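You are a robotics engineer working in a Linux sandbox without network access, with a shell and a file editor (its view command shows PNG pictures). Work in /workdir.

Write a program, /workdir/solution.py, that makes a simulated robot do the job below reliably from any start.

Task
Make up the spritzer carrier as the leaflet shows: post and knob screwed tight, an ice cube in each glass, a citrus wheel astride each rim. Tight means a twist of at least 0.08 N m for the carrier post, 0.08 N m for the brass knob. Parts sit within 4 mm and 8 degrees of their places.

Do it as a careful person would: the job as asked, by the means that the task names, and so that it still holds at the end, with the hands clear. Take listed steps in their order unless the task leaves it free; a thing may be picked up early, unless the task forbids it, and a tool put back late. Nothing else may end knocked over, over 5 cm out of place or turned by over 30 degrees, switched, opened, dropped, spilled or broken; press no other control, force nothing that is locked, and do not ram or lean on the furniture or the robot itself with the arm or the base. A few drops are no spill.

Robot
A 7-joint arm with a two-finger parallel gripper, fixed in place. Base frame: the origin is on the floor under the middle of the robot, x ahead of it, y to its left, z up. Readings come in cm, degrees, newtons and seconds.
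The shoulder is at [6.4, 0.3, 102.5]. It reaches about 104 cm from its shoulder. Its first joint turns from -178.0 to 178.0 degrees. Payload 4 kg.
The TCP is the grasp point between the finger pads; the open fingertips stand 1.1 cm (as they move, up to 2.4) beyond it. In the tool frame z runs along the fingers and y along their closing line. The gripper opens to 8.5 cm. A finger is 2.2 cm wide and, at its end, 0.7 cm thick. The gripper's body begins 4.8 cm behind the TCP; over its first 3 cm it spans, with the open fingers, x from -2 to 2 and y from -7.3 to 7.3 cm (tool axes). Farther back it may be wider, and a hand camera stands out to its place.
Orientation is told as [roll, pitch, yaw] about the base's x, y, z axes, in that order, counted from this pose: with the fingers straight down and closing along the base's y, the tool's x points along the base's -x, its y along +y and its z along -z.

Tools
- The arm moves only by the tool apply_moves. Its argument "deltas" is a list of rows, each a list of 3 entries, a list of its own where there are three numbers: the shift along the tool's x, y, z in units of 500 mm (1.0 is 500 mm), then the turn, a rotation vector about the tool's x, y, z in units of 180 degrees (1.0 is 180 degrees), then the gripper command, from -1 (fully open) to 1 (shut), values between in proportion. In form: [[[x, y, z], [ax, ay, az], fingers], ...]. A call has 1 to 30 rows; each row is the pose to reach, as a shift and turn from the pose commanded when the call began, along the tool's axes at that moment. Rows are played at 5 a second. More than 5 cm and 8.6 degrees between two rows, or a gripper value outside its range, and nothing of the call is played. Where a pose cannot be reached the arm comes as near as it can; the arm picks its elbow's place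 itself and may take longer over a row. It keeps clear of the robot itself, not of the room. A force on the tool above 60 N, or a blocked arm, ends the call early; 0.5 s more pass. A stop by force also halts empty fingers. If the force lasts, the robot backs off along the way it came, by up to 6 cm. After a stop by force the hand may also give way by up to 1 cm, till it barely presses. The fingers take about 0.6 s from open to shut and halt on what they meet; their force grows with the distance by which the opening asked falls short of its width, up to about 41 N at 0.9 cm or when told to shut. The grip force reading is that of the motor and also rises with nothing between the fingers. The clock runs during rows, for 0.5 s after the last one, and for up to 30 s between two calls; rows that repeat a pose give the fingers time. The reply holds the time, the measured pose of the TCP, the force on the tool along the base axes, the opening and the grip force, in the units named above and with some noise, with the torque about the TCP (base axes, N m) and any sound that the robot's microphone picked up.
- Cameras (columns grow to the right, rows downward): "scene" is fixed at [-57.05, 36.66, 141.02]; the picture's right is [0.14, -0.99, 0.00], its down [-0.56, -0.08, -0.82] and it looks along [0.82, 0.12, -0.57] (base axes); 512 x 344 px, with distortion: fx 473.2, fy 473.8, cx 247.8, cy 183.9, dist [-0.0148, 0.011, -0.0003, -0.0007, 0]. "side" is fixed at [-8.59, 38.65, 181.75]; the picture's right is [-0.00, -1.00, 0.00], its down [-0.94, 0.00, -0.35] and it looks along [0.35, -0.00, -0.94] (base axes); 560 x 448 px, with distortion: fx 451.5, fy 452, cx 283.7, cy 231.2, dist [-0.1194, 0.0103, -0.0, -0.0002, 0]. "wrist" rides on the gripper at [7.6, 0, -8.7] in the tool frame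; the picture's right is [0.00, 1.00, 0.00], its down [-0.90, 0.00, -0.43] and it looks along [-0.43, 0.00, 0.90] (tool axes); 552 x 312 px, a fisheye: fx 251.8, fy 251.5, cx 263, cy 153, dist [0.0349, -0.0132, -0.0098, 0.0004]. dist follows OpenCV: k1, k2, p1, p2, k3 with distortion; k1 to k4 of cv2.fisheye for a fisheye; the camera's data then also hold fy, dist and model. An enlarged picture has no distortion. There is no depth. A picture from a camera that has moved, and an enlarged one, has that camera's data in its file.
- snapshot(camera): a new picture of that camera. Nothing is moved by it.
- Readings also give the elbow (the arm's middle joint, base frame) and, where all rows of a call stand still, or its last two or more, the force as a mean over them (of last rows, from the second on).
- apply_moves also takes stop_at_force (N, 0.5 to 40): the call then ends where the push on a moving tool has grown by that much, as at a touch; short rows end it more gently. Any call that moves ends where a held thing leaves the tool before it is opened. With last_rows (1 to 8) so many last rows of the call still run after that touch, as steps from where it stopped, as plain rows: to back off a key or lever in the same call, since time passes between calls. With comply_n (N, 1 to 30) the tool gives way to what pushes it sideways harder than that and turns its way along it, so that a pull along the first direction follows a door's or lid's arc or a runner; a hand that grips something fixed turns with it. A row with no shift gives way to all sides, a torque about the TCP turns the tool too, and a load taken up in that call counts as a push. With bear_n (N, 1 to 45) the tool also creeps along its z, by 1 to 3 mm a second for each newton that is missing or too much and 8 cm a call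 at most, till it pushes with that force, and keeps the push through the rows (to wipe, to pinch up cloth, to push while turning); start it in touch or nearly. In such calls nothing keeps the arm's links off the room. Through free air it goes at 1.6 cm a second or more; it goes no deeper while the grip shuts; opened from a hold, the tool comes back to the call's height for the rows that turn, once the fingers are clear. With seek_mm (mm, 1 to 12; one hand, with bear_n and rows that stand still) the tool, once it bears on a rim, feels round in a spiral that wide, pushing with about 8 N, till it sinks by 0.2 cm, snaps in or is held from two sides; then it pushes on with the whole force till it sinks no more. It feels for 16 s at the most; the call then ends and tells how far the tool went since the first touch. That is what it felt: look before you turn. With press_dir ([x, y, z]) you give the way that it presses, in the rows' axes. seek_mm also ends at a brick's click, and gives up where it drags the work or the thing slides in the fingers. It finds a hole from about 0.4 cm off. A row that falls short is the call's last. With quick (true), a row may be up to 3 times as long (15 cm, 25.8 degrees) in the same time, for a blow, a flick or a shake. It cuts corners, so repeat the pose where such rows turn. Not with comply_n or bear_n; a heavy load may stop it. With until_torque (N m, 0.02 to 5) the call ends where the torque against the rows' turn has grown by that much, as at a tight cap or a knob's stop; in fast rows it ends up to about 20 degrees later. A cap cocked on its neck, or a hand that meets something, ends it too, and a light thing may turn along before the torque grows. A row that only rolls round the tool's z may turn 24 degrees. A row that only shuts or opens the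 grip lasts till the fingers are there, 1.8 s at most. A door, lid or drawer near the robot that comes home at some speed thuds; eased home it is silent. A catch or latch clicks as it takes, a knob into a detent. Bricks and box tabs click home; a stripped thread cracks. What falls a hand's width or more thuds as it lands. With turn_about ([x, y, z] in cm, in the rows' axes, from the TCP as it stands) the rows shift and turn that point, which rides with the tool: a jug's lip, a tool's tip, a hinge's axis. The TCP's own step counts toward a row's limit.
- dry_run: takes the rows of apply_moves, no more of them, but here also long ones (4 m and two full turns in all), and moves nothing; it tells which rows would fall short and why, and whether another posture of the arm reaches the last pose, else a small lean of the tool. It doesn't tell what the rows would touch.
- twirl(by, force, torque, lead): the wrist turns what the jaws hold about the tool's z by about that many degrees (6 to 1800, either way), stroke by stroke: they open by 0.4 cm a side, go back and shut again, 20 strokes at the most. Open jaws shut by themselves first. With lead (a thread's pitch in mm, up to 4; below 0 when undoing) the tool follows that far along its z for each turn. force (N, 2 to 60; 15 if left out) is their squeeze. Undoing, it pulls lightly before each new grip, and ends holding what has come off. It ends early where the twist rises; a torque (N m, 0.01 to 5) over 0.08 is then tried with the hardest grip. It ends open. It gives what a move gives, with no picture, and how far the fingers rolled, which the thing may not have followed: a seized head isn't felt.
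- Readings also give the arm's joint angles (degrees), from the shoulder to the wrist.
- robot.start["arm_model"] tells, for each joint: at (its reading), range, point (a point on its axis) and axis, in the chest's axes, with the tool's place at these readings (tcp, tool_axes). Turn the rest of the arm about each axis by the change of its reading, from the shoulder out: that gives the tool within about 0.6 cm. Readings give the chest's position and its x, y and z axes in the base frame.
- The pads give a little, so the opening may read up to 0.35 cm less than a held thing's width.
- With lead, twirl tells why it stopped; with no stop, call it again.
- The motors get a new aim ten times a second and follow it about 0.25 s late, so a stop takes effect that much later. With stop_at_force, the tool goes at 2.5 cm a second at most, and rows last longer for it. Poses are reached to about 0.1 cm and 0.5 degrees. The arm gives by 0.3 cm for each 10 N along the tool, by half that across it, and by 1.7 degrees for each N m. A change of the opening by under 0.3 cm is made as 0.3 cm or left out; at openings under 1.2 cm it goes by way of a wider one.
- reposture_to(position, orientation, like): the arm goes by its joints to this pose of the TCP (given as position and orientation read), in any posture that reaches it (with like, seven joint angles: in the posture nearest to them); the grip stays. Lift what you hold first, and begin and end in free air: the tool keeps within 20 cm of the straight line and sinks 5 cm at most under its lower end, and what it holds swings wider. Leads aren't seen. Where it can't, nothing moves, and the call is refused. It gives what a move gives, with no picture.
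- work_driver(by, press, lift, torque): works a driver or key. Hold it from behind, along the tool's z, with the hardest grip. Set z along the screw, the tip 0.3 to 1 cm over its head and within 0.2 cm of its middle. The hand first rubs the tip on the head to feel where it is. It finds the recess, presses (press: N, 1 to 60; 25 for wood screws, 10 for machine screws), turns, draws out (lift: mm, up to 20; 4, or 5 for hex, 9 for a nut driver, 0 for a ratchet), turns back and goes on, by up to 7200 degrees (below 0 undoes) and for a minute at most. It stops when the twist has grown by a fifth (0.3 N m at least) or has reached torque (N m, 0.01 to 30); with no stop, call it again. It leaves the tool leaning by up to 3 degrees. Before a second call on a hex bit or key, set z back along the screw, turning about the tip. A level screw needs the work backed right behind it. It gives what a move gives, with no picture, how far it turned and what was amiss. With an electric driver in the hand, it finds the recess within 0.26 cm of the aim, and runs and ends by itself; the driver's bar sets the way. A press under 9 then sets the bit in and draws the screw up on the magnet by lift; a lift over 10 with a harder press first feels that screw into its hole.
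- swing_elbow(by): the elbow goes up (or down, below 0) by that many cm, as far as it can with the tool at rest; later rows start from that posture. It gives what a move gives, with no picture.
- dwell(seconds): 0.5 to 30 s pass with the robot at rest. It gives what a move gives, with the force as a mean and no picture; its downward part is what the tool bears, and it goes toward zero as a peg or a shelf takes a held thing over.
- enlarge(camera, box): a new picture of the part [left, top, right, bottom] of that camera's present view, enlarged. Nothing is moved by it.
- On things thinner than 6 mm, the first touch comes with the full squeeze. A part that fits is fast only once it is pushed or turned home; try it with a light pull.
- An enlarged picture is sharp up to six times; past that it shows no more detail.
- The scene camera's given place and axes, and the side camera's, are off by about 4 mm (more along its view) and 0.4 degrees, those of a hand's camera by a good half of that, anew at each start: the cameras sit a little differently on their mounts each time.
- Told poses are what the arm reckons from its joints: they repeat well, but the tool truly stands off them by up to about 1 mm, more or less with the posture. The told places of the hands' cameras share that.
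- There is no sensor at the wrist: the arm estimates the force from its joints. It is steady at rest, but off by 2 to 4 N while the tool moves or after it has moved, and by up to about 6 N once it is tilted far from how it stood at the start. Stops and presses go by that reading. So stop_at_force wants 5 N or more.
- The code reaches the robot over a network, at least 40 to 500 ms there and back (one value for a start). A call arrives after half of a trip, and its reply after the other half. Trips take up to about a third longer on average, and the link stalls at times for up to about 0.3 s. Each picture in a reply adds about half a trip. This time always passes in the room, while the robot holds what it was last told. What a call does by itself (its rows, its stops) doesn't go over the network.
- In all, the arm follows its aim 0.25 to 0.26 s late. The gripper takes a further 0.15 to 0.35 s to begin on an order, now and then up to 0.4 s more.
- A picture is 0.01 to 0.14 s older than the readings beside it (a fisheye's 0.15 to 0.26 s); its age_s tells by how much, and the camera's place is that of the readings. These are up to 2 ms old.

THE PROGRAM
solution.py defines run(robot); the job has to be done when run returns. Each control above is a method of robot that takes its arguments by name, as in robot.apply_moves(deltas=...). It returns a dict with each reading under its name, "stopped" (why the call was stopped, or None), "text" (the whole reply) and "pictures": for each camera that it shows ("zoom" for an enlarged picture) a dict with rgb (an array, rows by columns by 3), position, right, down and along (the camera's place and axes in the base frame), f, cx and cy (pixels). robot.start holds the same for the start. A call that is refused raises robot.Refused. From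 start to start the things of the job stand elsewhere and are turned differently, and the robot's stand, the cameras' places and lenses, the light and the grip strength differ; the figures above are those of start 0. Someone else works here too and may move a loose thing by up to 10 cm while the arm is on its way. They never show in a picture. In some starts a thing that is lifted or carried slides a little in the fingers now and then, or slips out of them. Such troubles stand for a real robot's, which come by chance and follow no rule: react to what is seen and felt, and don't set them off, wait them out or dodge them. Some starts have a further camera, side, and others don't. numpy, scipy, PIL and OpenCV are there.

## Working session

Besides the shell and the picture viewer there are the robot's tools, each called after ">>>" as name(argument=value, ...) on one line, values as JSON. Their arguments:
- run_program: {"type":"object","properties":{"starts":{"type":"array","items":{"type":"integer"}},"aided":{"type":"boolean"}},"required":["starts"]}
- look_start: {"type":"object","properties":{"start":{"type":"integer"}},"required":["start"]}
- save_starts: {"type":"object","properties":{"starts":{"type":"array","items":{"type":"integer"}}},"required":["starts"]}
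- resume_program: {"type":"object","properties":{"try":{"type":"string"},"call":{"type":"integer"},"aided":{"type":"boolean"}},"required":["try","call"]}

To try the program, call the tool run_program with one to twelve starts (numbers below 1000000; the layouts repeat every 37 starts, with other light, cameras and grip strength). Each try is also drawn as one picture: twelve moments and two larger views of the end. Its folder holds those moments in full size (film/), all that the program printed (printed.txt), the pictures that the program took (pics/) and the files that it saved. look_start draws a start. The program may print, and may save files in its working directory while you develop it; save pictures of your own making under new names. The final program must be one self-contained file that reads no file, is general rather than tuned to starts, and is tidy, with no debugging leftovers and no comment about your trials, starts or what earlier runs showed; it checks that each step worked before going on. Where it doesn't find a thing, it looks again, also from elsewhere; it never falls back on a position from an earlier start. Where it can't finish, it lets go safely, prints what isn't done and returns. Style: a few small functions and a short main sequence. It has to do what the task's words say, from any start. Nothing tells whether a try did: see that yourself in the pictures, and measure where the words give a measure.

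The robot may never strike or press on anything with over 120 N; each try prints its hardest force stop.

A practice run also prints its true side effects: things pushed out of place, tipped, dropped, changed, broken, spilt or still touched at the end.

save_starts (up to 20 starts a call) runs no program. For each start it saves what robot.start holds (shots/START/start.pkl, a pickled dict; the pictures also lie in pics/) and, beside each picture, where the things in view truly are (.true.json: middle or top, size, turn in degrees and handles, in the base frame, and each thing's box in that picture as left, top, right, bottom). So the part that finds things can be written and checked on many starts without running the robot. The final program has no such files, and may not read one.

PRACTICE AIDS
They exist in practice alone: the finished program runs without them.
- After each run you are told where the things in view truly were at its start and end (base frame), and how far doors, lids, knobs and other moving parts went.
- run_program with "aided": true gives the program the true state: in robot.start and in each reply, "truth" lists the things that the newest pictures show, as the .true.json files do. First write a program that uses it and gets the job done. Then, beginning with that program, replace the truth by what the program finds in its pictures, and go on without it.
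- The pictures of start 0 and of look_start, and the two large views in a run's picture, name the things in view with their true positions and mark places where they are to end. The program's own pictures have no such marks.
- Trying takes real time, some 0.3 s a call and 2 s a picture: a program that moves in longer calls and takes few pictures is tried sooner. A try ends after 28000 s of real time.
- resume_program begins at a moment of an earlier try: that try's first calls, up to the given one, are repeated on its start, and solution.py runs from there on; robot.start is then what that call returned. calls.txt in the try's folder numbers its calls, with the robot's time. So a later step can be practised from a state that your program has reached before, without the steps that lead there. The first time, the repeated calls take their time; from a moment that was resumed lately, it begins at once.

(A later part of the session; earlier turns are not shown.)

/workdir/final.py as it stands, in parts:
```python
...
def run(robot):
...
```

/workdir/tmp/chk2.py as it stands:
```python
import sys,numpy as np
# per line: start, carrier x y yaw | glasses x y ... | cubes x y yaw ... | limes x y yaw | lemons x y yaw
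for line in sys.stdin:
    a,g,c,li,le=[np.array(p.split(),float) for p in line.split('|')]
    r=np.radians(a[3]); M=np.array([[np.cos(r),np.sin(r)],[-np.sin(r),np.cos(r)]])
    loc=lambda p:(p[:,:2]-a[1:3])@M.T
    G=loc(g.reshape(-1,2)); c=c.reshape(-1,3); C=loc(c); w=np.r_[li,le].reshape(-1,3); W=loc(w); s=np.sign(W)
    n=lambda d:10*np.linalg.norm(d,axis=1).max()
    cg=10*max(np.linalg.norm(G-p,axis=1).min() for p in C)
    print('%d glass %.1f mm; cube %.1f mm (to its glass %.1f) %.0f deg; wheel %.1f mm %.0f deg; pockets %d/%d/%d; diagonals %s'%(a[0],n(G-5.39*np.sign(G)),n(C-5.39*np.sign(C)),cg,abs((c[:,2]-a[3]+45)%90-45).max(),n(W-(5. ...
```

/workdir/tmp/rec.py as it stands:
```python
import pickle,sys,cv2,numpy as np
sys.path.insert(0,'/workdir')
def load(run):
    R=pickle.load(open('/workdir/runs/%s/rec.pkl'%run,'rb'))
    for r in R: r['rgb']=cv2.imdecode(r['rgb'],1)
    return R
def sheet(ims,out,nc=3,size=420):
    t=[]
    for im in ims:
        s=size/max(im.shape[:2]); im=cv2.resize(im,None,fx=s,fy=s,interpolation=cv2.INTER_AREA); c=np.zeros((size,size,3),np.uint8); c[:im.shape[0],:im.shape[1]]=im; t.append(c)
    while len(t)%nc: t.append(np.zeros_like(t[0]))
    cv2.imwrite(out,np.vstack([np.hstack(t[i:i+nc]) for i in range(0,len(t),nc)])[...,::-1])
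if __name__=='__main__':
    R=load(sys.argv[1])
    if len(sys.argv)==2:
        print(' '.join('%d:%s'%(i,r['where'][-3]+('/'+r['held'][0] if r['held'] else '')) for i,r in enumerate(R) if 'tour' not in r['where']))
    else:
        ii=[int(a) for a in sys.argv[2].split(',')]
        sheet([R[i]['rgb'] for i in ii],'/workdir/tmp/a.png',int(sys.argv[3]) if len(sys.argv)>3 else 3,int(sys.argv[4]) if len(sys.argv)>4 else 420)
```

>>> run_program(starts=[273,274,275,276,277,278,279,280,281,282,283,284])

```text
start 273: the program ran to its end; ended at 1148 s after 409 calls; force stops 0; side effects: none; picture: runs/108_start273/film.png
truly, at the start (base frame, cm): spritzer carrier middle [43.0, 38.3, 76.0], turned -41.0 degrees; spritzer glass middle [18.8, 36.8, 78.2], turned -130.0 degrees; berry ice cube middle [48.9, 15.5, 75.9], turned -49.0 degrees; lime wheel middle [62.3, 32.8, 76.9], turned 31.0 degrees; spritzer glass middle [30.9, 27.4, 78.2], turned 97.0 degrees; berry ice cube middle [53.3, 11.4, 75.9], turned -45.0 degrees; lemon wheel middle [65.0, 28.3, 76.9], turned 31.0 degrees; spritzer glass middle [19.3, 74.1, 78.2], turned 152.0 degrees; berry ice cube middle [53.0, 19.9, 75.9], turned -41.0 degrees; lime wheel middle [67.7, 23.9, 76.9], turned 31.0 degrees; spritzer glass middle [6.1, 52.3, 78.2], turned 148.0 degrees; berry ice cube middle [57.4, 15.7, 75.9], turned -37.0 degrees; lemon wheel middle [70.4, 19.4, 76.9], turned 31.0 degrees; carrier post middle [29.4, 54.9, 75.4], turned -88.0 degrees; brass knob middle [10.3, 42.7, 75.6], turned -2.0 degrees; ice dish middle [53.2, 15.6, 74.6], turned -43.0 degrees
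truly, at the end (base frame, cm): spritzer carrier middle [43.0, 38.3, 76.0], turned -43.0 degrees; spritzer glass middle [42.8, 45.9, 79.4], turned -173.0 degrees; berry ice cube middle [42.7, 46.0, 77.5], turned 47.0 degrees; lime wheel middle [53.3, 38.7, 83.0], turned 3.0 degrees; spritzer glass middle [43.3, 30.7, 79.4], turned -123.0 degrees; berry ice cube middle [50.6, 38.7, 77.5], turned -129.0 degrees; lemon wheel middle [42.6, 48.6, 83.0], turned 92.0 degrees; spritzer glass middle [35.3, 38.0, 79.4], turned 173.0 degrees; berry ice cube middle [43.3, 30.6, 77.5], turned 137.0 degrees; lime wheel middle [32.6, 37.9, 83.0], turned -178.0 degrees; spritzer glass middle [50.6, 38.6, 79.4], turned 108.0 degrees; berry ice cube middle [35.3, 37.9, 77.5], turned 46.0 degrees; lemon wheel middle [43.4, 28.0, 83.0], turned -88.0 degrees; carrier post middle [43.0, 38.3, 83.6], turned 137.0 degrees; brass knob middle [43.0, 38.3, 91.0], turned 18.0 degrees; leaflet middle [59.4, 58.6, 87.3], turned -46.0 degrees
The carrier is made up.

start 274: the program ran to its end; ended at 992 s after 325 calls; force stops 0; side effects: none; picture: runs/108_start274/film.png
truly, at the start (base frame, cm): spritzer carrier middle [42.9, 44.5, 76.0], turned -3.0 degrees; spritzer glass middle [34.8, 25.8, 78.2], turned -127.0 degrees; berry ice cube middle [52.5, 18.3, 75.9], turned -33.0 degrees; lime wheel middle [62.3, 35.5, 76.9], turned 45.0 degrees; spritzer glass middle [14.1, 48.3, 78.2], turned -150.0 degrees; berry ice cube middle [57.9, 15.6, 75.9], turned -29.0 degrees; lemon wheel middle [66.0, 31.8, 76.9], turned 45.0 degrees; spritzer glass middle [23.0, 37.1, 78.2], turned 78.0 degrees; berry ice cube middle [55.3, 23.7, 75.9], turned -25.0 degrees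; lime wheel middle [69.7, 28.1, 76.9], turned 45.0 degrees; spritzer glass middle [31.9, 66.3, 78.2], turned -125.0 degrees; berry ice cube middle [60.6, 21.0, 75.9], turned -21.0 degrees; lemon wheel middle [73.3, 24.4, 76.9], turned 45.0 degrees; carrier post middle [17.4, 65.0, 75.4], turned 114.0 degrees; brass knob middle [27.5, 59.7, 75.6], turned 123.0 degrees
truly, at the end (base frame, cm): spritzer carrier middle [42.9, 44.5, 76.0], turned -11.0 degrees; spritzer glass middle [47.2, 38.2, 79.4], turned -138.0 degrees; berry ice cube middle [38.7, 50.9, 77.5], turned -101.0 degrees; lime wheel middle [51.5, 50.3, 83.0], turned 34.0 degrees; spritzer glass middle [49.2, 48.7, 79.4], turned 28.0 degrees; berry ice cube middle [49.1, 48.7, 77.5], turned -101.0 degrees; lemon wheel middle [37.1, 53.1, 83.0], turned 124.0 degrees; spritzer glass middle [38.6, 50.9, 79.4], turned -112.0 degrees; berry ice cube middle [47.2, 38.3, 77.5], turned 169.0 degrees; lime wheel middle [34.4, 38.6, 83.0], turned 34.0 degrees; spritzer glass middle [36.6, 40.2, 79.4], turned -76.0 degrees; berry ice cube middle [36.6, 40.3, 77.5], turned 78.0 degrees; lemon wheel middle [48.8, 36.0, 83.0], turned -56.0 degrees; carrier post middle [42.9, 44.5, 83.6], turned -179.0 degrees; brass knob middle [42.9, 44.5, 91.0], turned -155.0 degrees; leaflet middle [67.7, 56.6, 87.3], turned -45.0 degrees
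The carrier is made up.

start 275: the program ran to its end; ended at 1128 s after 406 calls; force stops 0; side effects: none; picture: runs/108_start275/film.png
truly, at the start (base frame, cm): spritzer carrier middle [41.1, 30.8, 76.0], turned -153.0 degrees; spritzer glass middle [14.9, 48.6, 78.2], turned 133.0 degrees; berry ice cube middle [52.7, 12.5, 75.9], turned -49.0 degrees; lime wheel middle [64.7, 25.1, 76.9], turned 64.0 degrees; spritzer glass middle [22.3, 69.8, 78.2], turned -48.0 degrees; berry ice cube middle [57.1, 8.4, 75.9], turned -45.0 degrees; lemon wheel middle [69.4, 22.8, 76.9], turned 64.0 degrees; spritzer glass middle [55.9, 43.0, 78.2], turned 151.0 degrees; berry ice cube middle [56.8, 16.9, 75.9], turned -41.0 degrees; lime wheel middle [74.1, 20.5, 76.9], turned 64.0 degrees; spritzer glass middle [29.2, 50.9, 78.2], turned -118.0 degrees; berry ice cube middle [61.2, 12.8, 75.9], turned -37.0 degrees; lemon wheel middle [78.7, 18.2, 76.9], turned 64.0 degrees; carrier post middle [42.6, 62.5, 75.4], turned 134.0 degrees; brass knob middle [44.1, 50.5, 75.6], turned 134.0 degrees; ice dish middle [56.9, 12.6, 74.6], turned -43.0 degrees
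truly, at the end (base frame, cm): spritzer carrier middle [41.1, 30.8, 76.0], turned -153.0 degrees; spritzer glass middle [43.6, 38.0, 79.4], turned 160.0 degrees; berry ice cube middle [48.2, 28.2, 77.5], turned 27.0 degrees; lime wheel middle [44.3, 40.6, 83.0], turned 72.0 degrees; spritzer glass middle [38.7, 23.6, 79.4], turned -24.0 degrees; berry ice cube middle [43.5, 38.1, 77.5], turned -63.0 degrees; lemon wheel middle [50.9, 27.5, 83.0], turned 162.0 degrees; spritzer glass middle [33.9, 33.1, 79.4], turned -103.0 degrees; berry ice cube middle [33.9, 33.0, 77.5], turned 117.0 degrees; lime wheel middle [37.9, 21.0, 83.0], turned 72.0 degrees; spritzer glass middle [48.3, 28.4, 79.4], turned 43.0 degrees; berry ice cube middle [38.5, 23.5, 77.5], turned 27.0 degrees; lemon wheel middle [31.4, 33.9, 83.0], turned -19.0 degrees; carrier post middle [41.1, 30.8, 83.6], turned 137.0 degrees; brass knob middle [41.1, 30.8, 91.0], turned -104.0 degrees; ice dish middle [56.9, 12.6, 74.6], turned -43.0 degrees
The carrier is made up.

start 276: the program ran to its end; ended at 1076 s after 354 calls; force stops 0; side effects: none; picture: runs/108_start276/film.png
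truly, at the start (base frame, cm): spritzer carrier middle [31.0, 46.7, 76.0], turned 141.0 degrees; spritzer glass middle [16.3, 65.7, 78.2], turned 149.0 degrees; berry ice cube middle [35.8, 24.6, 75.9], turned -36.0 degrees; lime wheel middle [56.7, 38.0, 76.9], turned 23.0 degrees; spritzer glass middle [7.3, 57.8, 78.2], turned -32.0 degrees; berry ice cube middle [41.0, 21.6, 75.9], turned -32.0 degrees; lemon wheel middle [58.7, 33.3, 76.9], turned 23.0 degrees; spritzer glass middle [19.4, 57.6, 78.2], turned -45.0 degrees; berry ice cube middle [38.8, 29.8, 75.9], turned -28.0 degrees; lime wheel middle [60.8, 28.5, 76.9], turned 23.0 degrees; spritzer glass middle [-2.3, 60.5, 78.2], turned -54.0 degrees; berry ice cube middle [44.0, 26.8, 75.9], turned -24.0 degrees; lemon wheel middle [62.9, 23.7, 76.9], turned 23.0 degrees; carrier post middle [25.6, 78.3, 75.4], turned -5.0 degrees; brass knob middle [30.2, 67.5, 75.6], turned -83.0 degrees
truly, at the end (base frame, cm): spritzer carrier middle [30.9, 46.6, 76.0], turned 137.0 degrees; spritzer glass middle [31.2, 38.9, 79.4], turned -165.0 degrees; berry ice cube middle [31.3, 39.0, 77.5], turned 47.0 degrees; lime wheel middle [20.6, 46.2, 83.0], turned -178.0 degrees; spritzer glass middle [30.7, 54.1, 79.4], turned -75.0 degrees; berry ice cube middle [30.7, 54.1, 77.5], turned 49.0 degrees; lemon wheel middle [31.3, 36.3, 83.0], turned -88.0 degrees; spritzer glass middle [23.3, 46.4, 79.4], turned -127.0 degrees; berry ice cube middle [23.3, 46.2, 77.5], turned -133.0 degrees; lime wheel middle [41.2, 46.9, 83.0], turned 2.0 degrees; spritzer glass middle [38.6, 46.8, 79.4], turned 83.0 degrees; berry ice cube middle [38.6, 46.9, 77.5], turned -44.0 degrees; lemon wheel middle [30.6, 56.8, 83.0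], turned 92.0 degrees; carrier post middle [30.9, 46.6, 83.6], turned -54.0 degrees; brass knob middle [30.9, 46.6, 91.0], turned -2.0 degrees; ice dish middle [39.9, 25.7, 74.6], turned -30.0 degrees
The carrier is made up.

start 277: the program ran to its end; ended at 1192 s after 350 calls; force stops 0; side effects: none; picture: runs/108_start277/film.png
truly, at the start (base frame, cm): spritzer carrier middle [28.9, 28.6, 76.0], turned -136.0 degrees; spritzer glass middle [27.7, 53.1, 78.2], turned 164.0 degrees; berry ice cube middle [39.8, 10.0, 75.9], turned -35.0 degrees; lime wheel middle [50.6, 26.7, 76.9], turned 51.0 degrees; spritzer glass middle [6.8, 44.6, 78.2], turned -165.0 degrees; berry ice cube middle [45.0, 7.0, 75.9], turned -31.0 degrees; lemon wheel middle [54.6, 23.4, 76.9], turned 51.0 degrees; spritzer glass middle [43.1, 40.3, 78.2], turned -139.0 degrees; berry ice cube middle [42.7, 15.2, 75.9], turned -27.0 degrees; lime wheel middle [58.6, 20.1, 76.9], turned 51.0 degrees; spritzer glass middle [8.5, 64.2, 78.2], turned -6.0 degrees; berry ice cube middle [48.0, 12.3, 75.9], turned -23.0 degrees; lemon wheel middle [62.7, 16.8, 76.9], turned 51.0 degrees; carrier post middle [19.1, 48.7, 75.4], turned -46.0 degrees; brass knob middle [15.8, 39.3, 75.6], turned -83.0 degrees; ice dish middle [43.9, 11.1, 74.6], turned -29.0 degrees
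truly, at the end (base frame, cm): spritzer carrier middle [28.9, 28.6, 76.0], turned -138.0 degrees; spritzer glass middle [21.3, 29.1, 79.4], turned -154.0 degrees; berry ice cube middle [28.6, 20.9, 77.5], turned 42.0 degrees; lime wheel middle [29.4, 39.0, 83.0], turned 87.0 degrees; spritzer glass middle [29.3, 36.3, 79.4], turned -33.0 degrees; berry ice cube middle [21.3, 29.0, 77.5], turned -47.0 degrees; lemon wheel middle [39.3, 28.1, 83.0], turned -3.0 degrees; spritzer glass middle [36.6, 28.2, 79.4], turned 174.0 degrees; berry ice cube middle [36.5, 28.3, 77.5], turned 43.0 degrees; lime wheel middle [28.5, 18.3, 83.0], turned -92.0 degrees; spritzer glass middle [28.6, 21.0, 79.4], turned 138.0 degrees; berry ice cube middle [29.2, 36.4, 77.5], turned -138.0 degrees; lemon wheel middle [18.6, 29.2, 83.0], turned 177.0 degrees; carrier post middle [28.9, 28.6, 83.6], turned 163.0 degrees; brass knob middle [28.9, 28.6, 91.0], turned 46.0 degrees; ice dish middle [43.9, 11.1, 74.6], turned -29.0 degrees
Looking again: the glass is not in the fingers.
The carrier is made up.

start 278: the program ran to its end; ended at 924 s after 291 calls; force stops 0; side effects: none; picture: runs/108_start278/film.png
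truly, at the start (base frame, cm): spritzer carrier middle [44.0, 41.1, 76.0], turned 29.0 degrees; spritzer glass middle [36.4, 23.8, 78.2], turned 107.0 degrees; berry ice cube middle [51.3, 13.4, 75.9], turned -37.0 degrees; lime wheel middle [64.3, 26.7, 76.9], turned 54.0 degrees; spritzer glass middle [15.0, 60.1, 78.2], turned -56.0 degrees; berry ice cube middle [56.4, 10.4, 75.9], turned -33.0 degrees; lemon wheel middle [68.5, 23.7, 76.9], turned 54.0 degrees; spritzer glass middle [28.9, 51.4, 78.2], turned 86.0 degrees; berry ice cube middle [54.3, 18.6, 75.9], turned -29.0 degrees; lime wheel middle [72.7, 20.7, 76.9], turned 54.0 degrees; spritzer glass middle [22.8, 38.5, 78.2], turned -135.0 degrees; berry ice cube middle [59.5, 15.5, 75.9], turned -25.0 degrees; lemon wheel middle [76.9, 17.6, 76.9], turned 54.0 degrees; carrier post middle [44.3, 62.0, 75.4], turned -47.0 degrees; brass knob middle [32.9, 63.8, 75.6], turned -121.0 degrees; ice dish middle [55.4, 14.5, 74.6], turned -31.0 degrees
truly, at the end (base frame, cm): spritzer carrier middle [43.8, 41.2, 76.0], turned 26.0 degrees; spritzer glass middle [36.6, 43.8, 79.4], turned -138.0 degrees; berry ice cube middle [36.5, 43.6, 77.5], turned 27.0 degrees; lime wheel middle [47.2, 50.9, 83.0], turned 71.0 degrees; spritzer glass middle [41.2, 33.9, 79.4], turned -120.0 degrees; berry ice cube middle [51.0, 38.8, 77.5], turned -150.0 degrees; lemon wheel middle [53.4, 37.7, 83.0], turned -20.0 degrees; spritzer glass middle [46.4, 48.4, 79.4], turned 111.0 degrees; berry ice cube middle [41.3, 33.9, 77.5], turned -151.0 degrees; lime wheel middle [40.3, 31.5, 83.0], turned 70.0 degrees; spritzer glass middle [51.0, 38.6, 79.4], turned 163.0 degrees; berry ice cube middle [46.4, 48.4, 77.5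], turned -64.0 degrees; lemon wheel middle [34.0, 44.7, 83.0], turned 160.0 degrees; carrier post middle [43.8, 41.2, 83.6], turned 166.0 degrees; brass knob middle [43.8, 41.2, 91.0], turned -161.0 degrees; leaflet middle [63.6, 62.3, 87.3], turned -45.0 degrees
The carrier is made up.

start 279: the program ran to its end; ended at 1197 s after 398 calls; force stops 0; side effects: none; picture: runs/108_start279/film.png
truly, at the start (base frame, cm): spritzer carrier middle [49.8, 42.3, 76.0], turned 45.0 degrees; spritzer glass middle [30.9, 45.5, 78.2], turned -164.0 degrees; berry ice cube middle [56.4, 15.3, 75.9], turned -86.0 degrees; lime wheel middle [68.7, 28.1, 76.9], turned 44.0 degrees; spritzer glass middle [34.2, 29.1, 78.2], turned -115.0 degrees; berry ice cube middle [57.5, 9.4, 75.9], turned -82.0 degrees; lemon wheel middle [72.3, 24.4, 76.9], turned 44.0 degrees; spritzer glass middle [35.6, 53.1, 78.2], turned 44.0 degrees; berry ice cube middle [62.3, 16.3, 75.9], turned -78.0 degrees; lime wheel middle [76.0, 20.7, 76.9], turned 44.0 degrees; spritzer glass middle [25.3, 65.1, 78.2], turned 137.0 degrees; berry ice cube middle [63.4, 10.4, 75.9], turned -74.0 degrees; lemon wheel middle [79.6, 17.0, 76.9], turned 44.0 degrees; carrier post middle [39.8, 62.9, 75.4], turned -80.0 degrees; brass knob middle [22.7, 39.2, 75.6], turned -91.0 degrees; chiller cap middle [-1.4, 73.5, 75.4], turned -45.0 degrees
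truly, at the end (base frame, cm): spritzer carrier middle [49.8, 42.4, 76.0], turned 43.0 degrees; spritzer glass middle [50.0, 50.1, 79.4], turned -126.0 degrees; berry ice cube middle [42.2, 42.7, 77.5], turned 43.0 degrees; lime wheel middle [50.1, 52.8, 83.0], turned 88.0 degrees; spritzer glass middle [57.5, 42.2, 79.4], turned -72.0 degrees; berry ice cube middle [57.5, 42.2, 77.5], turned -137.0 degrees; lemon wheel middle [60.1, 42.1, 83.0], turned -2.0 degrees; spritzer glass middle [42.2, 42.7, 79.4], turned 17.0 degrees; berry ice cube middle [49.6, 34.9, 77.5], turned -138.0 degrees; lime wheel middle [49.5, 32.1, 83.0], turned -92.0 degrees; spritzer glass middle [49.6, 34.9, 79.4], turned 172.0 degrees; berry ice cube middle [49.9, 50.2, 77.5], turned -137.0 degrees; lemon wheel middle [39.5, 42.7, 83.0], turned -2.0 degrees; carrier post middle [49.8, 42.4, 83.6], turned -46.0 degrees; brass knob middle [49.8, 42.4, 91.0], turned 29.0 degrees; leaflet middle [67.8, 57.9, 87.3], turned -45.0 degrees
The carrier is made up.

start 280: the program ran to its end; ended at 1162 s after 437 calls; force stops 0; side effects: none; picture: runs/108_start280/film.png
truly, at the start (base frame, cm): spritzer carrier middle [37.4, 45.8, 76.0], turned -141.0 degrees; spritzer glass middle [9.2, 55.4, 78.2], turned -112.0 degrees; berry ice cube middle [40.5, 19.2, 75.9], turned -54.0 degrees; lime wheel middle [55.9, 35.9, 76.9], turned 24.0 degrees; spritzer glass middle [19.1, 63.4, 78.2], turned 33.0 degrees; berry ice cube middle [44.6, 14.7, 75.9], turned -50.0 degrees; lemon wheel middle [58.0, 31.1, 76.9], turned 24.0 degrees; spritzer glass middle [16.8, 38.5, 78.2], turned 53.0 degrees; berry ice cube middle [45.0, 23.2, 75.9], turned -46.0 degrees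; lime wheel middle [60.1, 26.4, 76.9], turned 24.0 degrees; spritzer glass middle [27.5, 67.4, 78.2], turned -145.0 degrees; berry ice cube middle [49.0, 18.8, 75.9], turned -42.0 degrees; lemon wheel middle [62.2, 21.6, 76.9], turned 24.0 degrees; carrier post middle [4.7, 73.3, 75.4], turned -16.0 degrees; brass knob middle [22.0, 52.0, 75.6], turned 148.0 degrees; ice dish middle [44.8, 19.0, 74.6], turned -48.0 degrees
truly, at the end (base frame, cm): spritzer carrier middle [37.4, 45.8, 76.0], turned -146.0 degrees; spritzer glass middle [38.9, 53.3, 79.4], turned -77.0 degrees; berry ice cube middle [35.8, 38.5, 77.5], turned 34.0 degrees; lime wheel middle [35.5, 35.7, 83.0], turned 79.0 degrees; spritzer glass middle [30.0, 47.3, 79.4], turned 68.0 degrees; berry ice cube middle [38.9, 53.3, 77.5], turned 34.0 degrees; lemon wheel middle [27.3, 47.6, 83.0], turned 169.0 degrees; spritzer glass middle [45.0, 44.4, 79.4], turned 79.0 degrees; berry ice cube middle [30.0, 47.2, 77.5], turned -55.0 degrees; lime wheel middle [39.4, 56.1, 83.0], turned 79.0 degrees; spritzer glass middle [35.9, 38.3, 79.4], turned -136.0 degrees; berry ice cube middle [44.8, 44.3, 77.5], turned 124.0 degrees; lemon wheel middle [47.6, 43.9, 83.0], turned -10.0 degrees; carrier post middle [37.4, 45.8, 83.6], turned 134.0 degrees; brass knob middle [37.4, 45.8, 91.0], turned 159.0 degrees; leaflet middle [54.8, 63.8, 87.3], turned -44.0 degrees
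Looking again: the thing has slipped from the fingers.
The carrier is made up.

start 281: the program ran to its end; ended at 924 s after 311 calls; force stops 0; side effects: none; picture: runs/108_start281/film.png
truly, at the start (base frame, cm): spritzer carrier middle [49.6, 40.3, 76.0], turned 123.0 degrees; spritzer glass middle [30.5, 29.7, 78.2], turned 129.0 degrees; berry ice cube middle [51.7, 13.8, 75.9], turned -60.0 degrees; lime wheel middle [63.6, 24.1, 76.9], turned 65.0 degrees; spritzer glass middle [8.9, 52.7, 78.2], turned -160.0 degrees; berry ice cube middle [55.3, 9.0, 75.9], turned -56.0 degrees; lemon wheel middle [68.3, 21.9, 76.9], turned 65.0 degrees; spritzer glass middle [34.5, 48.9, 78.2], turned -45.0 degrees; berry ice cube middle [56.6, 17.4, 75.9], turned -52.0 degrees; lime wheel middle [73.0, 19.7, 76.9], turned 65.0 degrees; spritzer glass middle [30.4, 58.1, 78.2], turned 44.0 degrees; berry ice cube middle [60.1, 12.5, 75.9], turned -48.0 degrees; lemon wheel middle [77.8, 17.6, 76.9], turned 65.0 degrees; carrier post middle [22.9, 66.5, 75.4], turned 87.0 degrees; brass knob middle [40.9, 61.9, 75.6], turned -10.0 degrees; ice dish middle [55.9, 13.2, 74.6], turned -54.0 degrees
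truly, at the end (base frame, cm): spritzer carrier middle [49.6, 40.3, 76.0], turned 122.0 degrees; spritzer glass middle [42.3, 42.0, 79.4], turned 70.0 degrees; berry ice cube middle [57.0, 38.5, 77.5], turned -59.0 degrees; lime wheel middle [59.7, 38.0, 83.0], turned -13.0 degrees; spritzer glass middle [51.3, 47.7, 79.4], turned 141.0 degrees; berry ice cube middle [51.4, 47.6, 77.5], turned 29.0 degrees; lemon wheel middle [51.8, 50.3, 83.0], turned 77.0 degrees; spritzer glass middle [57.1, 38.6, 79.4], turned -83.0 degrees; berry ice cube middle [42.2, 42.0, 77.5], turned -58.0 degrees; lime wheel middle [39.6, 42.5, 83.0], turned -13.0 degrees; spritzer glass middle [47.9, 32.9, 79.4], turned -14.0 degrees; berry ice cube middle [47.9, 33.0, 77.5], turned -148.0 degrees; lemon wheel middle [47.3, 30.4, 83.0], turned 77.0 degrees; carrier post middle [49.6, 40.3, 83.6], turned 174.0 degrees; brass knob middle [49.6, 40.3, 91.0], turned 110.0 degrees; leaflet middle [62.5, 63.8, 87.3], turned -44.0 degrees
The carrier is made up.

start 282: the program ran to its end; ended at 1177 s after 381 calls; force stops 0; side effects: none; picture: runs/108_start282/film.png
truly, at the start (base frame, cm): spritzer carrier middle [46.4, 46.4, 76.0], turned 135.0 degrees; spritzer glass middle [21.8, 38.4, 78.2], turned 64.0 degrees; berry ice cube middle [48.1, 22.5, 75.9], turned -54.0 degrees; lime wheel middle [60.7, 31.4, 76.9], turned 56.0 degrees; spritzer glass middle [15.9, 44.7, 78.2], turned 52.0 degrees; berry ice cube middle [52.2, 18.0, 75.9], turned -50.0 degrees; lemon wheel middle [65.0, 28.4, 76.9], turned 56.0 degrees; spritzer glass middle [33.9, 32.3, 78.2], turned -168.0 degrees; berry ice cube middle [52.6, 26.5, 75.9], turned -46.0 degrees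; lime wheel middle [69.3, 25.5, 76.9], turned 56.0 degrees; spritzer glass middle [40.6, 72.8, 78.2], turned -28.0 degrees; berry ice cube middle [56.6, 22.1, 75.9], turned -42.0 degrees; lemon wheel middle [73.6, 22.6, 76.9], turned 56.0 degrees; carrier post middle [27.8, 57.1, 75.4], turned -154.0 degrees; brass knob middle [23.2, 64.3, 75.6], turned -70.0 degrees; ice dish middle [52.4, 22.3, 74.6], turned -48.0 degrees
truly, at the end (base frame, cm): spritzer carrier middle [46.3, 46.4, 76.0], turned 133.0 degrees; spritzer glass middle [54.0, 46.2, 79.4], turned 171.0 degrees; berry ice cube middle [38.7, 46.8, 77.5], turned 134.0 degrees; lime wheel middle [56.7, 46.1, 83.0], turned -2.0 degrees; spritzer glass middle [38.7, 46.7, 79.4], turned -22.0 degrees; berry ice cube middle [54.0, 46.0, 77.5], turned 132.0 degrees; lemon wheel middle [46.6, 56.8, 83.0], turned 88.0 degrees; spritzer glass middle [46.7, 54.2, 79.4], turned -35.0 degrees; berry ice cube middle [46.0, 38.9, 77.5], turned 41.0 degrees; lime wheel middle [36.0, 46.8, 83.0], turned 178.0 degrees; spritzer glass middle [46.0, 38.8, 79.4], turned 50.0 degrees; berry ice cube middle [46.6, 54.1, 77.5], turned -46.0 degrees; lemon wheel middle [46.0, 36.2, 83.0], turned 88.0 degrees; carrier post middle [46.3, 46.4, 83.6], turned 143.0 degrees; brass knob middle [46.3, 46.4, 91.0], turned 57.0 degrees; leaflet middle [69.2, 56.8, 87.3], turned -43.0 degrees
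The carrier is made up.

start 283: the program ran to its end; ended at 982 s after 349 calls; force stops 0; side effects: none; picture: runs/108_start283/film.png
truly, at the start (base frame, cm): spritzer carrier middle [41.2, 47.6, 76.0], turned 104.0 degrees; spritzer glass middle [8.7, 62.0, 78.2], turned 116.0 degrees; berry ice cube middle [46.3, 19.7, 75.9], turned -33.0 degrees; lime wheel middle [60.4, 36.1, 76.9], turned 49.0 degrees; spritzer glass middle [30.2, 31.8, 78.2], turned 140.0 degrees; berry ice cube middle [51.7, 17.0, 75.9], turned -29.0 degrees; lemon wheel middle [64.3, 32.6, 76.9], turned 49.0 degrees; spritzer glass middle [18.5, 57.9, 78.2], turned -171.0 degrees; berry ice cube middle [49.0, 25.0, 75.9], turned -25.0 degrees; lime wheel middle [68.2, 29.2, 76.9], turned 49.0 degrees; spritzer glass middle [19.8, 76.1, 78.2], turned 71.0 degrees; berry ice cube middle [54.4, 22.3, 75.9], turned -21.0 degrees; lemon wheel middle [72.1, 25.8, 76.9], turned 49.0 degrees; carrier post middle [26.3, 69.8, 75.4], turned 36.0 degrees; brass knob middle [12.0, 48.1, 75.6], turned -136.0 degrees
truly, at the end (base frame, cm): spritzer carrier middle [41.2, 47.6, 76.0], turned 99.0 degrees; spritzer glass middle [35.0, 52.0, 79.4], turned 132.0 degrees; berry ice cube middle [47.3, 43.1, 77.5], turned 5.0 degrees; lime wheel middle [49.6, 41.4, 83.0], turned -36.0 degrees; spritzer glass middle [45.7, 53.7, 79.4], turned -122.0 degrees; berry ice cube middle [45.5, 53.6, 77.5], turned 11.0 degrees; lemon wheel middle [47.3, 55.9, 83.0], turned 54.0 degrees; spritzer glass middle [47.4, 43.1, 79.4], turned -72.0 degrees; berry ice cube middle [35.0, 52.1, 77.5], turned -82.0 degrees; lime wheel middle [32.9, 53.7, 83.0], turned 143.0 degrees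; spritzer glass middle [36.6, 41.4, 79.4], turned -1.0 degrees; berry ice cube middle [36.7, 41.3, 77.5], turned 8.0 degrees; lemon wheel middle [35.0, 39.1, 83.0], turned 53.0 degrees; carrier post middle [41.2, 47.6, 83.6], turned 151.0 degrees; brass knob middle [41.2, 47.6, 91.0], turned -7.0 degrees; leaflet middle [56.2, 69.2, 87.3], turned -42.0 degrees
The carrier is made up.

start 284: the program ran to its end; ended at 1083 s after 390 calls; force stops 0; side effects: none; picture: runs/108_start284/film.png
truly, at the start (base frame, cm): spritzer carrier middle [47.6, 36.4, 76.0], turned -45.0 degrees; spritzer glass middle [23.1, 51.5, 78.2], turned 135.0 degrees; berry ice cube middle [58.7, 14.1, 75.9], turned -41.0 degrees; lime wheel middle [68.1, 35.1, 76.9], turned 27.0 degrees; spritzer glass middle [13.0, 59.5, 78.2], turned -130.0 degrees; berry ice cube middle [63.6, 10.7, 75.9], turned -37.0 degrees; lemon wheel middle [70.5, 30.4, 76.9], turned 27.0 degrees; spritzer glass middle [38.1, 61.8, 78.2], turned 43.0 degrees; berry ice cube middle [62.1, 19.0, 75.9], turned -33.0 degrees; lime wheel middle [72.9, 25.8, 76.9], turned 27.0 degrees; spritzer glass middle [35.5, 74.7, 78.2], turned -122.0 degrees; berry ice cube middle [67.0, 15.6, 75.9], turned -29.0 degrees; lemon wheel middle [75.3, 21.2, 76.9], turned 27.0 degrees; carrier post middle [58.9, 46.7, 75.4], turned 124.0 degrees; brass knob middle [39.9, 53.1, 75.6], turned -166.0 degrees; ice dish middle [62.9, 14.9, 74.6], turned -35.0 degrees
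truly, at the end (base frame, cm): spritzer carrier middle [47.6, 36.3, 76.0], turned -48.0 degrees; spritzer glass middle [55.2, 35.9, 79.4], turned 86.0 degrees; berry ice cube middle [47.1, 28.6, 77.5], turned 40.0 degrees; lime wheel middle [57.9, 35.7, 83.0], turned -3.0 degrees; spritzer glass middle [48.0, 43.9, 79.4], turned -88.0 degrees; berry ice cube middle [48.0, 44.0, 77.5], turned 133.0 degrees; lemon wheel middle [48.1, 46.6, 83.0], turned 87.0 degrees; spritzer glass middle [47.2, 28.7, 79.4], turned 30.0 degrees; berry ice cube middle [39.8, 36.7, 77.5], turned -138.0 degrees; lime wheel middle [37.2, 36.9, 83.0], turned 177.0 degrees; spritzer glass middle [39.8, 36.7, 79.4], turned 154.0 degrees; berry ice cube middle [55.2, 36.0, 77.5], turned -143.0 degrees; lemon wheel middle [46.9, 25.9, 83.0], turned -93.0 degrees; carrier post middle [47.6, 36.3, 83.6], turned 143.0 degrees; brass knob middle [47.6, 36.3, 91.0], turned -124.0 degrees; leaflet middle [64.3, 61.1, 87.3], turned -45.0 degrees
The carrier is made up.
```

```bash
cd /workdir; python3 tmp/chk2.py <<'E'
273 43.0 38.3 -43|42.8 45.9 43.3 30.7 35.3 38.0 50.6 38.6|42.7 46.0 47 50.6 38.7 -129 43.3 30.6 137 35.3 37.9 46|53.3 38.7 3 32.6 37.9 -178|42.6 48.6 92 43.4 28.0 -88
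274 42.9 44.5 -11|47.2 38.2 49.2 48.7 38.6 50.9 36.6 40.2|38.7 50.9 -101 49.1 48.7 -101 47.2 38.3 169 36.6 40.3 78|51.5 50.3 34 34.4 38.6 34|37.1 53.1 124 48.8 36.0 -56
275 41.1 30.8 -153|43.6 38.0 38.7 23.6 33.9 33.1 48.3 28.4|48.2 28.2 27 43.5 38.1 -63 33.9 33.0 117 38.5 23.5 27|44.3 40.6 72 37.9 21.0 72|50.9 27.5 162 31.4 33.9 -19
276 30.9 46.6 137|31.2 38.9 30.7 54.1 23.3 46.4 38.6 46.8|31.3 39.0 47 30.7 54.1 49 23.3 46.2 -133 38.6 46.9 -44|20.6 46.2 -178 41.2 46.9 2|31.3 36.3 -88 30.6 56.8 92
277 28.9 28.6 -138|21.3 29.1 29.3 36.3 36.6 28.2 28.6 21.0|28.6 20.9 42 21.3 29.0 -47 36.5 28.3 43 29.2 36.4 -138|29.4 39.0 87 28.5 18.3 -92|39.3 28.1 -3 18.6 29.2 177
278 43.8 41.2 26|36.6 43.8 41.2 33.9 46.4 48.4 51.0 38.6|36.5 43.6 27 51.0 38.8 -150 41.3 33.9 -151 46.4 48.4 -64|47.2 50.9 71 40.3 31.5 70|53.4 37.7 -20 34.0 44.7 160
279 49.8 42.4 43|50.0 50.1 57.5 42.2 42.2 42.7 49.6 34.9|42.2 42.7 43 57.5 42.2 -137 49.6 34.9 -138 49.9 50.2 -137|50.1 52.8 88 49.5 32.1 -92|60.1 42.1 -2 39.5 42.7 -2
280 37.4 45.8 -146|38.9 53.3 30.0 47.3 45.0 44.4 35.9 38.3|35.8 38.5 34 38.9 53.3 34 30.0 47.2 -55 44.8 44.3 124|35.5 35.7 79 39.4 56.1 79|27.3 47.6 169 47.6 43.9 -10
281 49.6 40.3 122|42.3 42.0 51.3 47.7 57.1 38.6 47.9 32.9|57.0 38.5 -59 51.4 47.6 29 42.2 42.0 -58 47.9 33.0 -148|59.7 38.0 -13 39.6 42.5 -13|51.8 50.3 77 47.3 30.4 77
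282 46.3 46.4 133|54.0 46.2 38.7 46.7 46.7 54.2 46.0 38.8|38.7 46.8 134 54.0 46.0 132 46.0 38.9 41 46.6 54.1 -46|56.7 46.1 -2 36.0 46.8 178|46.6 56.8 88 46.0 36.2 88
283 41.2 47.6 99|35.0 52.0 45.7 53.7 47.4 43.1 36.6 41.4|47.3 43.1 5 45.5 53.6 11 35.0 52.1 -82 36.7 41.3 8|49.6 41.4 -36 32.9 53.7 143|47.3 55.9 54 35.0 39.1 53
284 47.6 36.3 -48|55.2 35.9 48.0 43.9 47.2 28.7 39.8 36.7|47.1 28.6 40 48.0 44.0 133 39.8 36.7 -138 55.2 36.0 -143|57.9 35.7 -3 37.2 36.9 177|48.1 46.6 87 46.9 25.9 -93
E
grep -h "twirl" runs/105_start25*/log.txt | grep -o "\[.stopped.*\|\[\".*\|\['.*" | cut -c1-260 | sed 's/[0-9]\+ degrees/N degrees/' | sort | uniq -c | sort -rn | head -8
awk '$4=="enlarge"{n++} $4=="reposture_to"{printf "%d(after pic %d) ", $1,n}' runs/108_start280/calls.txt; echo;  awk '$4=="enlarge"{n++} $4=="reposture_to"{printf "%d(after pic %d) ", $1,n}' runs/108_start277/calls.txt; cmp solution.py runs/108_start284/solution.py && echo same
```

```text
273 glass 0.9 mm; cube 1.6 mm (to its glass 1.4) 4 deg; wheel 0.7 mm 1 deg; pockets 4/4/4; diagonals [ 1  1 -1 -1]
274 glass 0.9 mm; cube 1.3 mm (to its glass 1.0) 1 deg; wheel 1.4 mm 0 deg; pockets 4/4/4; diagonals [ 1  1 -1 -1]
275 glass 1.5 mm; cube 2.9 mm (to its glass 2.2) 0 deg; wheel 1.8 mm 1 deg; pockets 4/4/4; diagonals [ 1  1 -1 -1]
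276 glass 1.4 mm; cube 1.4 mm (to its glass 2.0) 2 deg; wheel 1.6 mm 0 deg; pockets 4/4/4; diagonals [ 1  1 -1 -1]
277 glass 1.0 mm; cube 2.1 mm (to its glass 1.4) 1 deg; wheel 1.5 mm 1 deg; pockets 4/4/4; diagonals [ 1  1 -1 -1]
278 glass 1.5 mm; cube 1.2 mm (to its glass 2.2) 4 deg; wheel 2.3 mm 1 deg; pockets 4/4/4; diagonals [ 1  1 -1 -1]
279 glass 1.4 mm; cube 2.5 mm (to its glass 1.4) 1 deg; wheel 0.8 mm 0 deg; pockets 4/4/4; diagonals [ 1  1 -1 -1]
280 glass 1.3 mm; cube 2.3 mm (to its glass 2.2) 1 deg; wheel 1.9 mm 1 deg; pockets 4/4/4; diagonals [ 1  1 -1 -1]
281 glass 1.3 mm; cube 1.5 mm (to its glass 1.4) 3 deg; wheel 1.9 mm 0 deg; pockets 4/4/4; diagonals [ 1  1 -1 -1]
282 glass 2.3 mm; cube 1.6 mm (to its glass 2.0) 2 deg; wheel 1.6 mm 0 deg; pockets 4/4/4; diagonals [ 1  1 -1 -1]
283 glass 1.2 mm; cube 2.5 mm (to its glass 2.2) 4 deg; wheel 1.7 mm 1 deg; pockets 4/4/4; diagonals [ 1  1 -1 -1]
284 glass 1.9 mm; cube 1.9 mm (to its glass 1.4) 5 deg; wheel 1.7 mm 0 deg; pockets 4/4/4; diagonals [ 1  1 -1 -1]
     33 ['fingers rolled: 720.0', 'strokes: 5']
      3 ['fingers rolled: 540.0', 'strokes: 5', 'stopped: the twist at the wrist rose to the torque asked for']
      3 ['fingers rolled: 360.0', 'strokes: 4', 'stopped: the twist at the wrist rose to the torque asked for']
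      2 ['fingers rolled: 521.0', 'strokes: 5', 'stopped: the twist at the wrist rose to the torque asked for']
      1 ['fingers rolled: 536.0', 'strokes: 5', 'stopped: the twist at the wrist rose to the torque asked for']
      1 ['fingers rolled: 535.0', 'strokes: 5', 'stopped: the twist at the wrist rose to the torque asked for']
      1 ['fingers rolled: 534.0', 'strokes: 5', 'stopped: the twist at the wrist rose to the torque asked for']
      1 ['fingers rolled: 530.0', 'strokes: 5', 'stopped: the twist at the wrist rose to the torque asked for']
1(after pic 0) 106(after pic 26) 130(after pic 37) 
1(after pic 0) 143(after pic 34) 167(after pic 45) same
```

View /workdir/runs/108_start280/film.png

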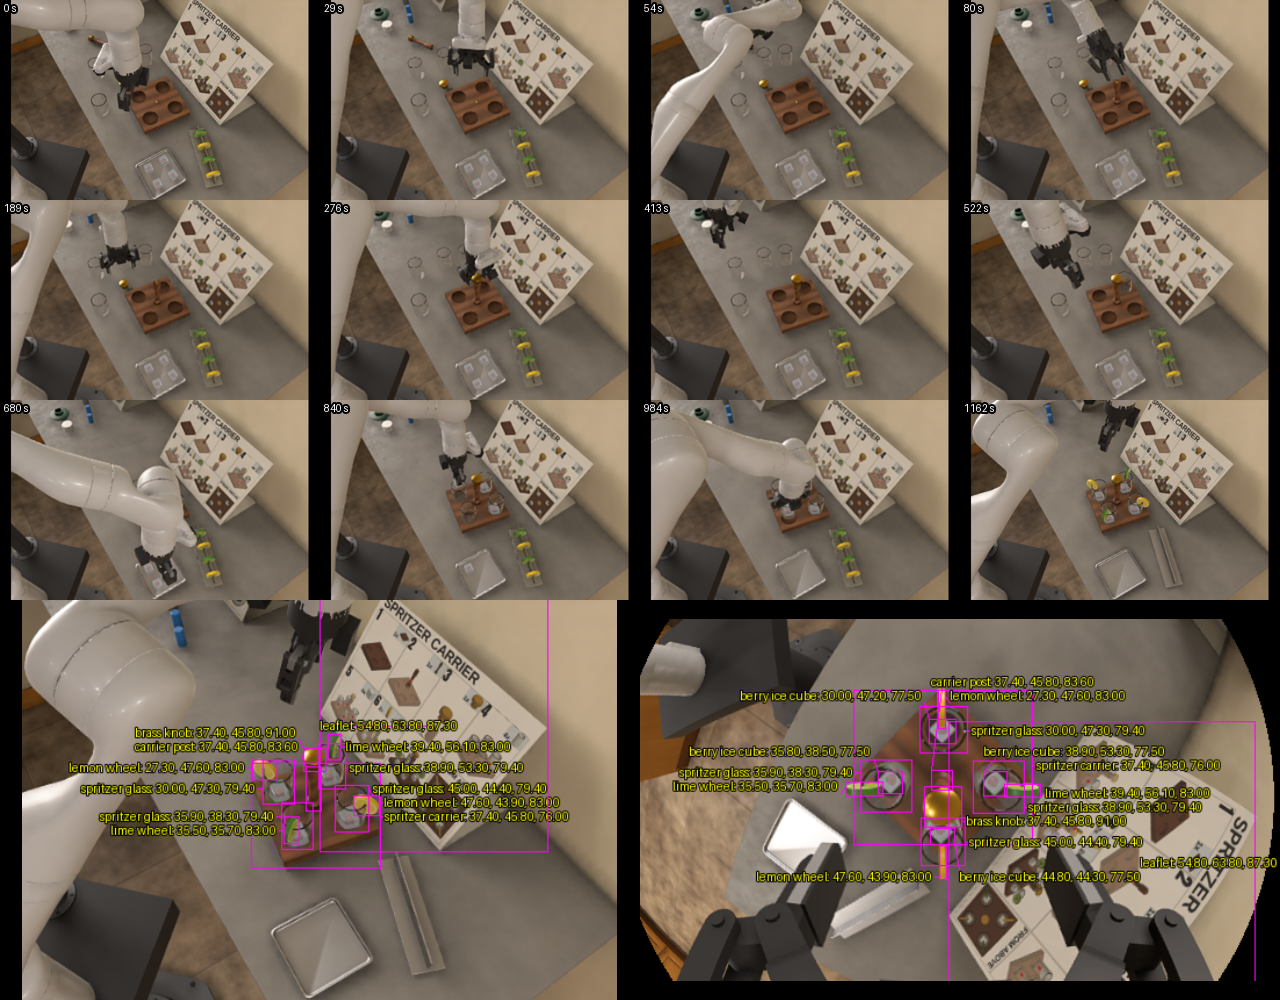

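```bash
cd /workdir; python3 - <<'E'
import sys,glob,cv2; sys.path.insert(0,'tmp')
import rec
def ims(run,ii):
    f=sorted(glob.glob('runs/%s/pics/*_zoom.png'%run)); out=[]
    for i in ii:
        im=cv2.imread(f[i-1])[...,::-1].copy(); cv2.putText(im,'%s %d'%(run[-3:],i),(8,40),0,1.3,(255,255,0),3); out.append(im)
    return out
rec.sheet(ims('108_start280',[25,26,41,45]),'tmp/a.png',4,260)
E
cmp solution.py final.py && echo "final in place"; grep -n -E "^\s*#" solution.py | cut -c1-130
```

```text
final in place
25:# ---------------------------------------------------------------- geometry
106:# ---------------------------------------------------------------- shapes
107:# A shape is a list of convex parts, each given by its corner points. A thing's own frame
108:# has its origin in the middle of its foot (a wheel's in its hub) and z pointing to its top.
163:# ---------------------------------------------------------------- vision
164:# A thing is known by outlines: parts whose picture stands out in a colour channel by some contrast.
167:# A look is a thing in one resting pose. It is sought by its signs in a plan at some height and at
168:# these yaws; then its outlines are fitted with some play.
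171:# Shares of an outline that has to meet edges in the pictures.
219:# Things as they are laid out.
229:# Things on the bare table, as they are set down there and as they may lie after a fall.
239:# Things that have fallen against something, or onto the carrier's wood.
467:# ---------------------------------------------------------------- reach and clearance
616:# ---------------------------------------------------------------- grasps
661:# A lean brings the camera over the held glass's mouth.
787:# ---------------------------------------------------------------- the arm
910:# ---------------------------------------------------------------- what is where
972:# The ways in which a glass may lean with its foot caught in the pocket.
1240:# ---------------------------------------------------------------- the job
1242:# Openings for the ice: a firm hold short of the full squeeze, and the little room there is inside a glass.
1244:# How far above its place a thing first meets it, how low it is brought, and below what height it is seated.
1259:    # -- choosing
1306:    # -- taking
1378:    # -- putting down
1458:    # -- screwing
1479:    # -- correcting
1567:    # -- one step
```

View /workdir/tmp/a.png

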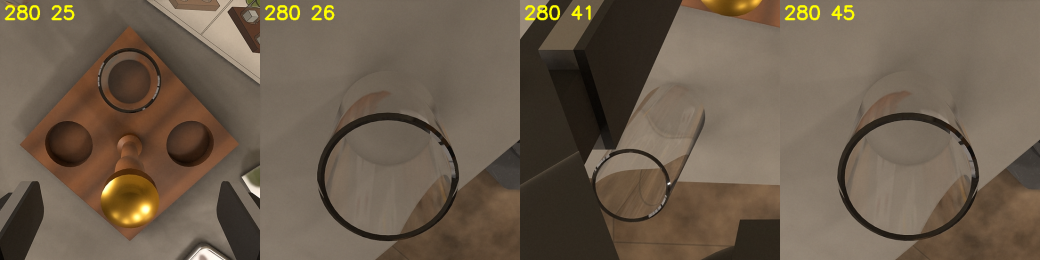

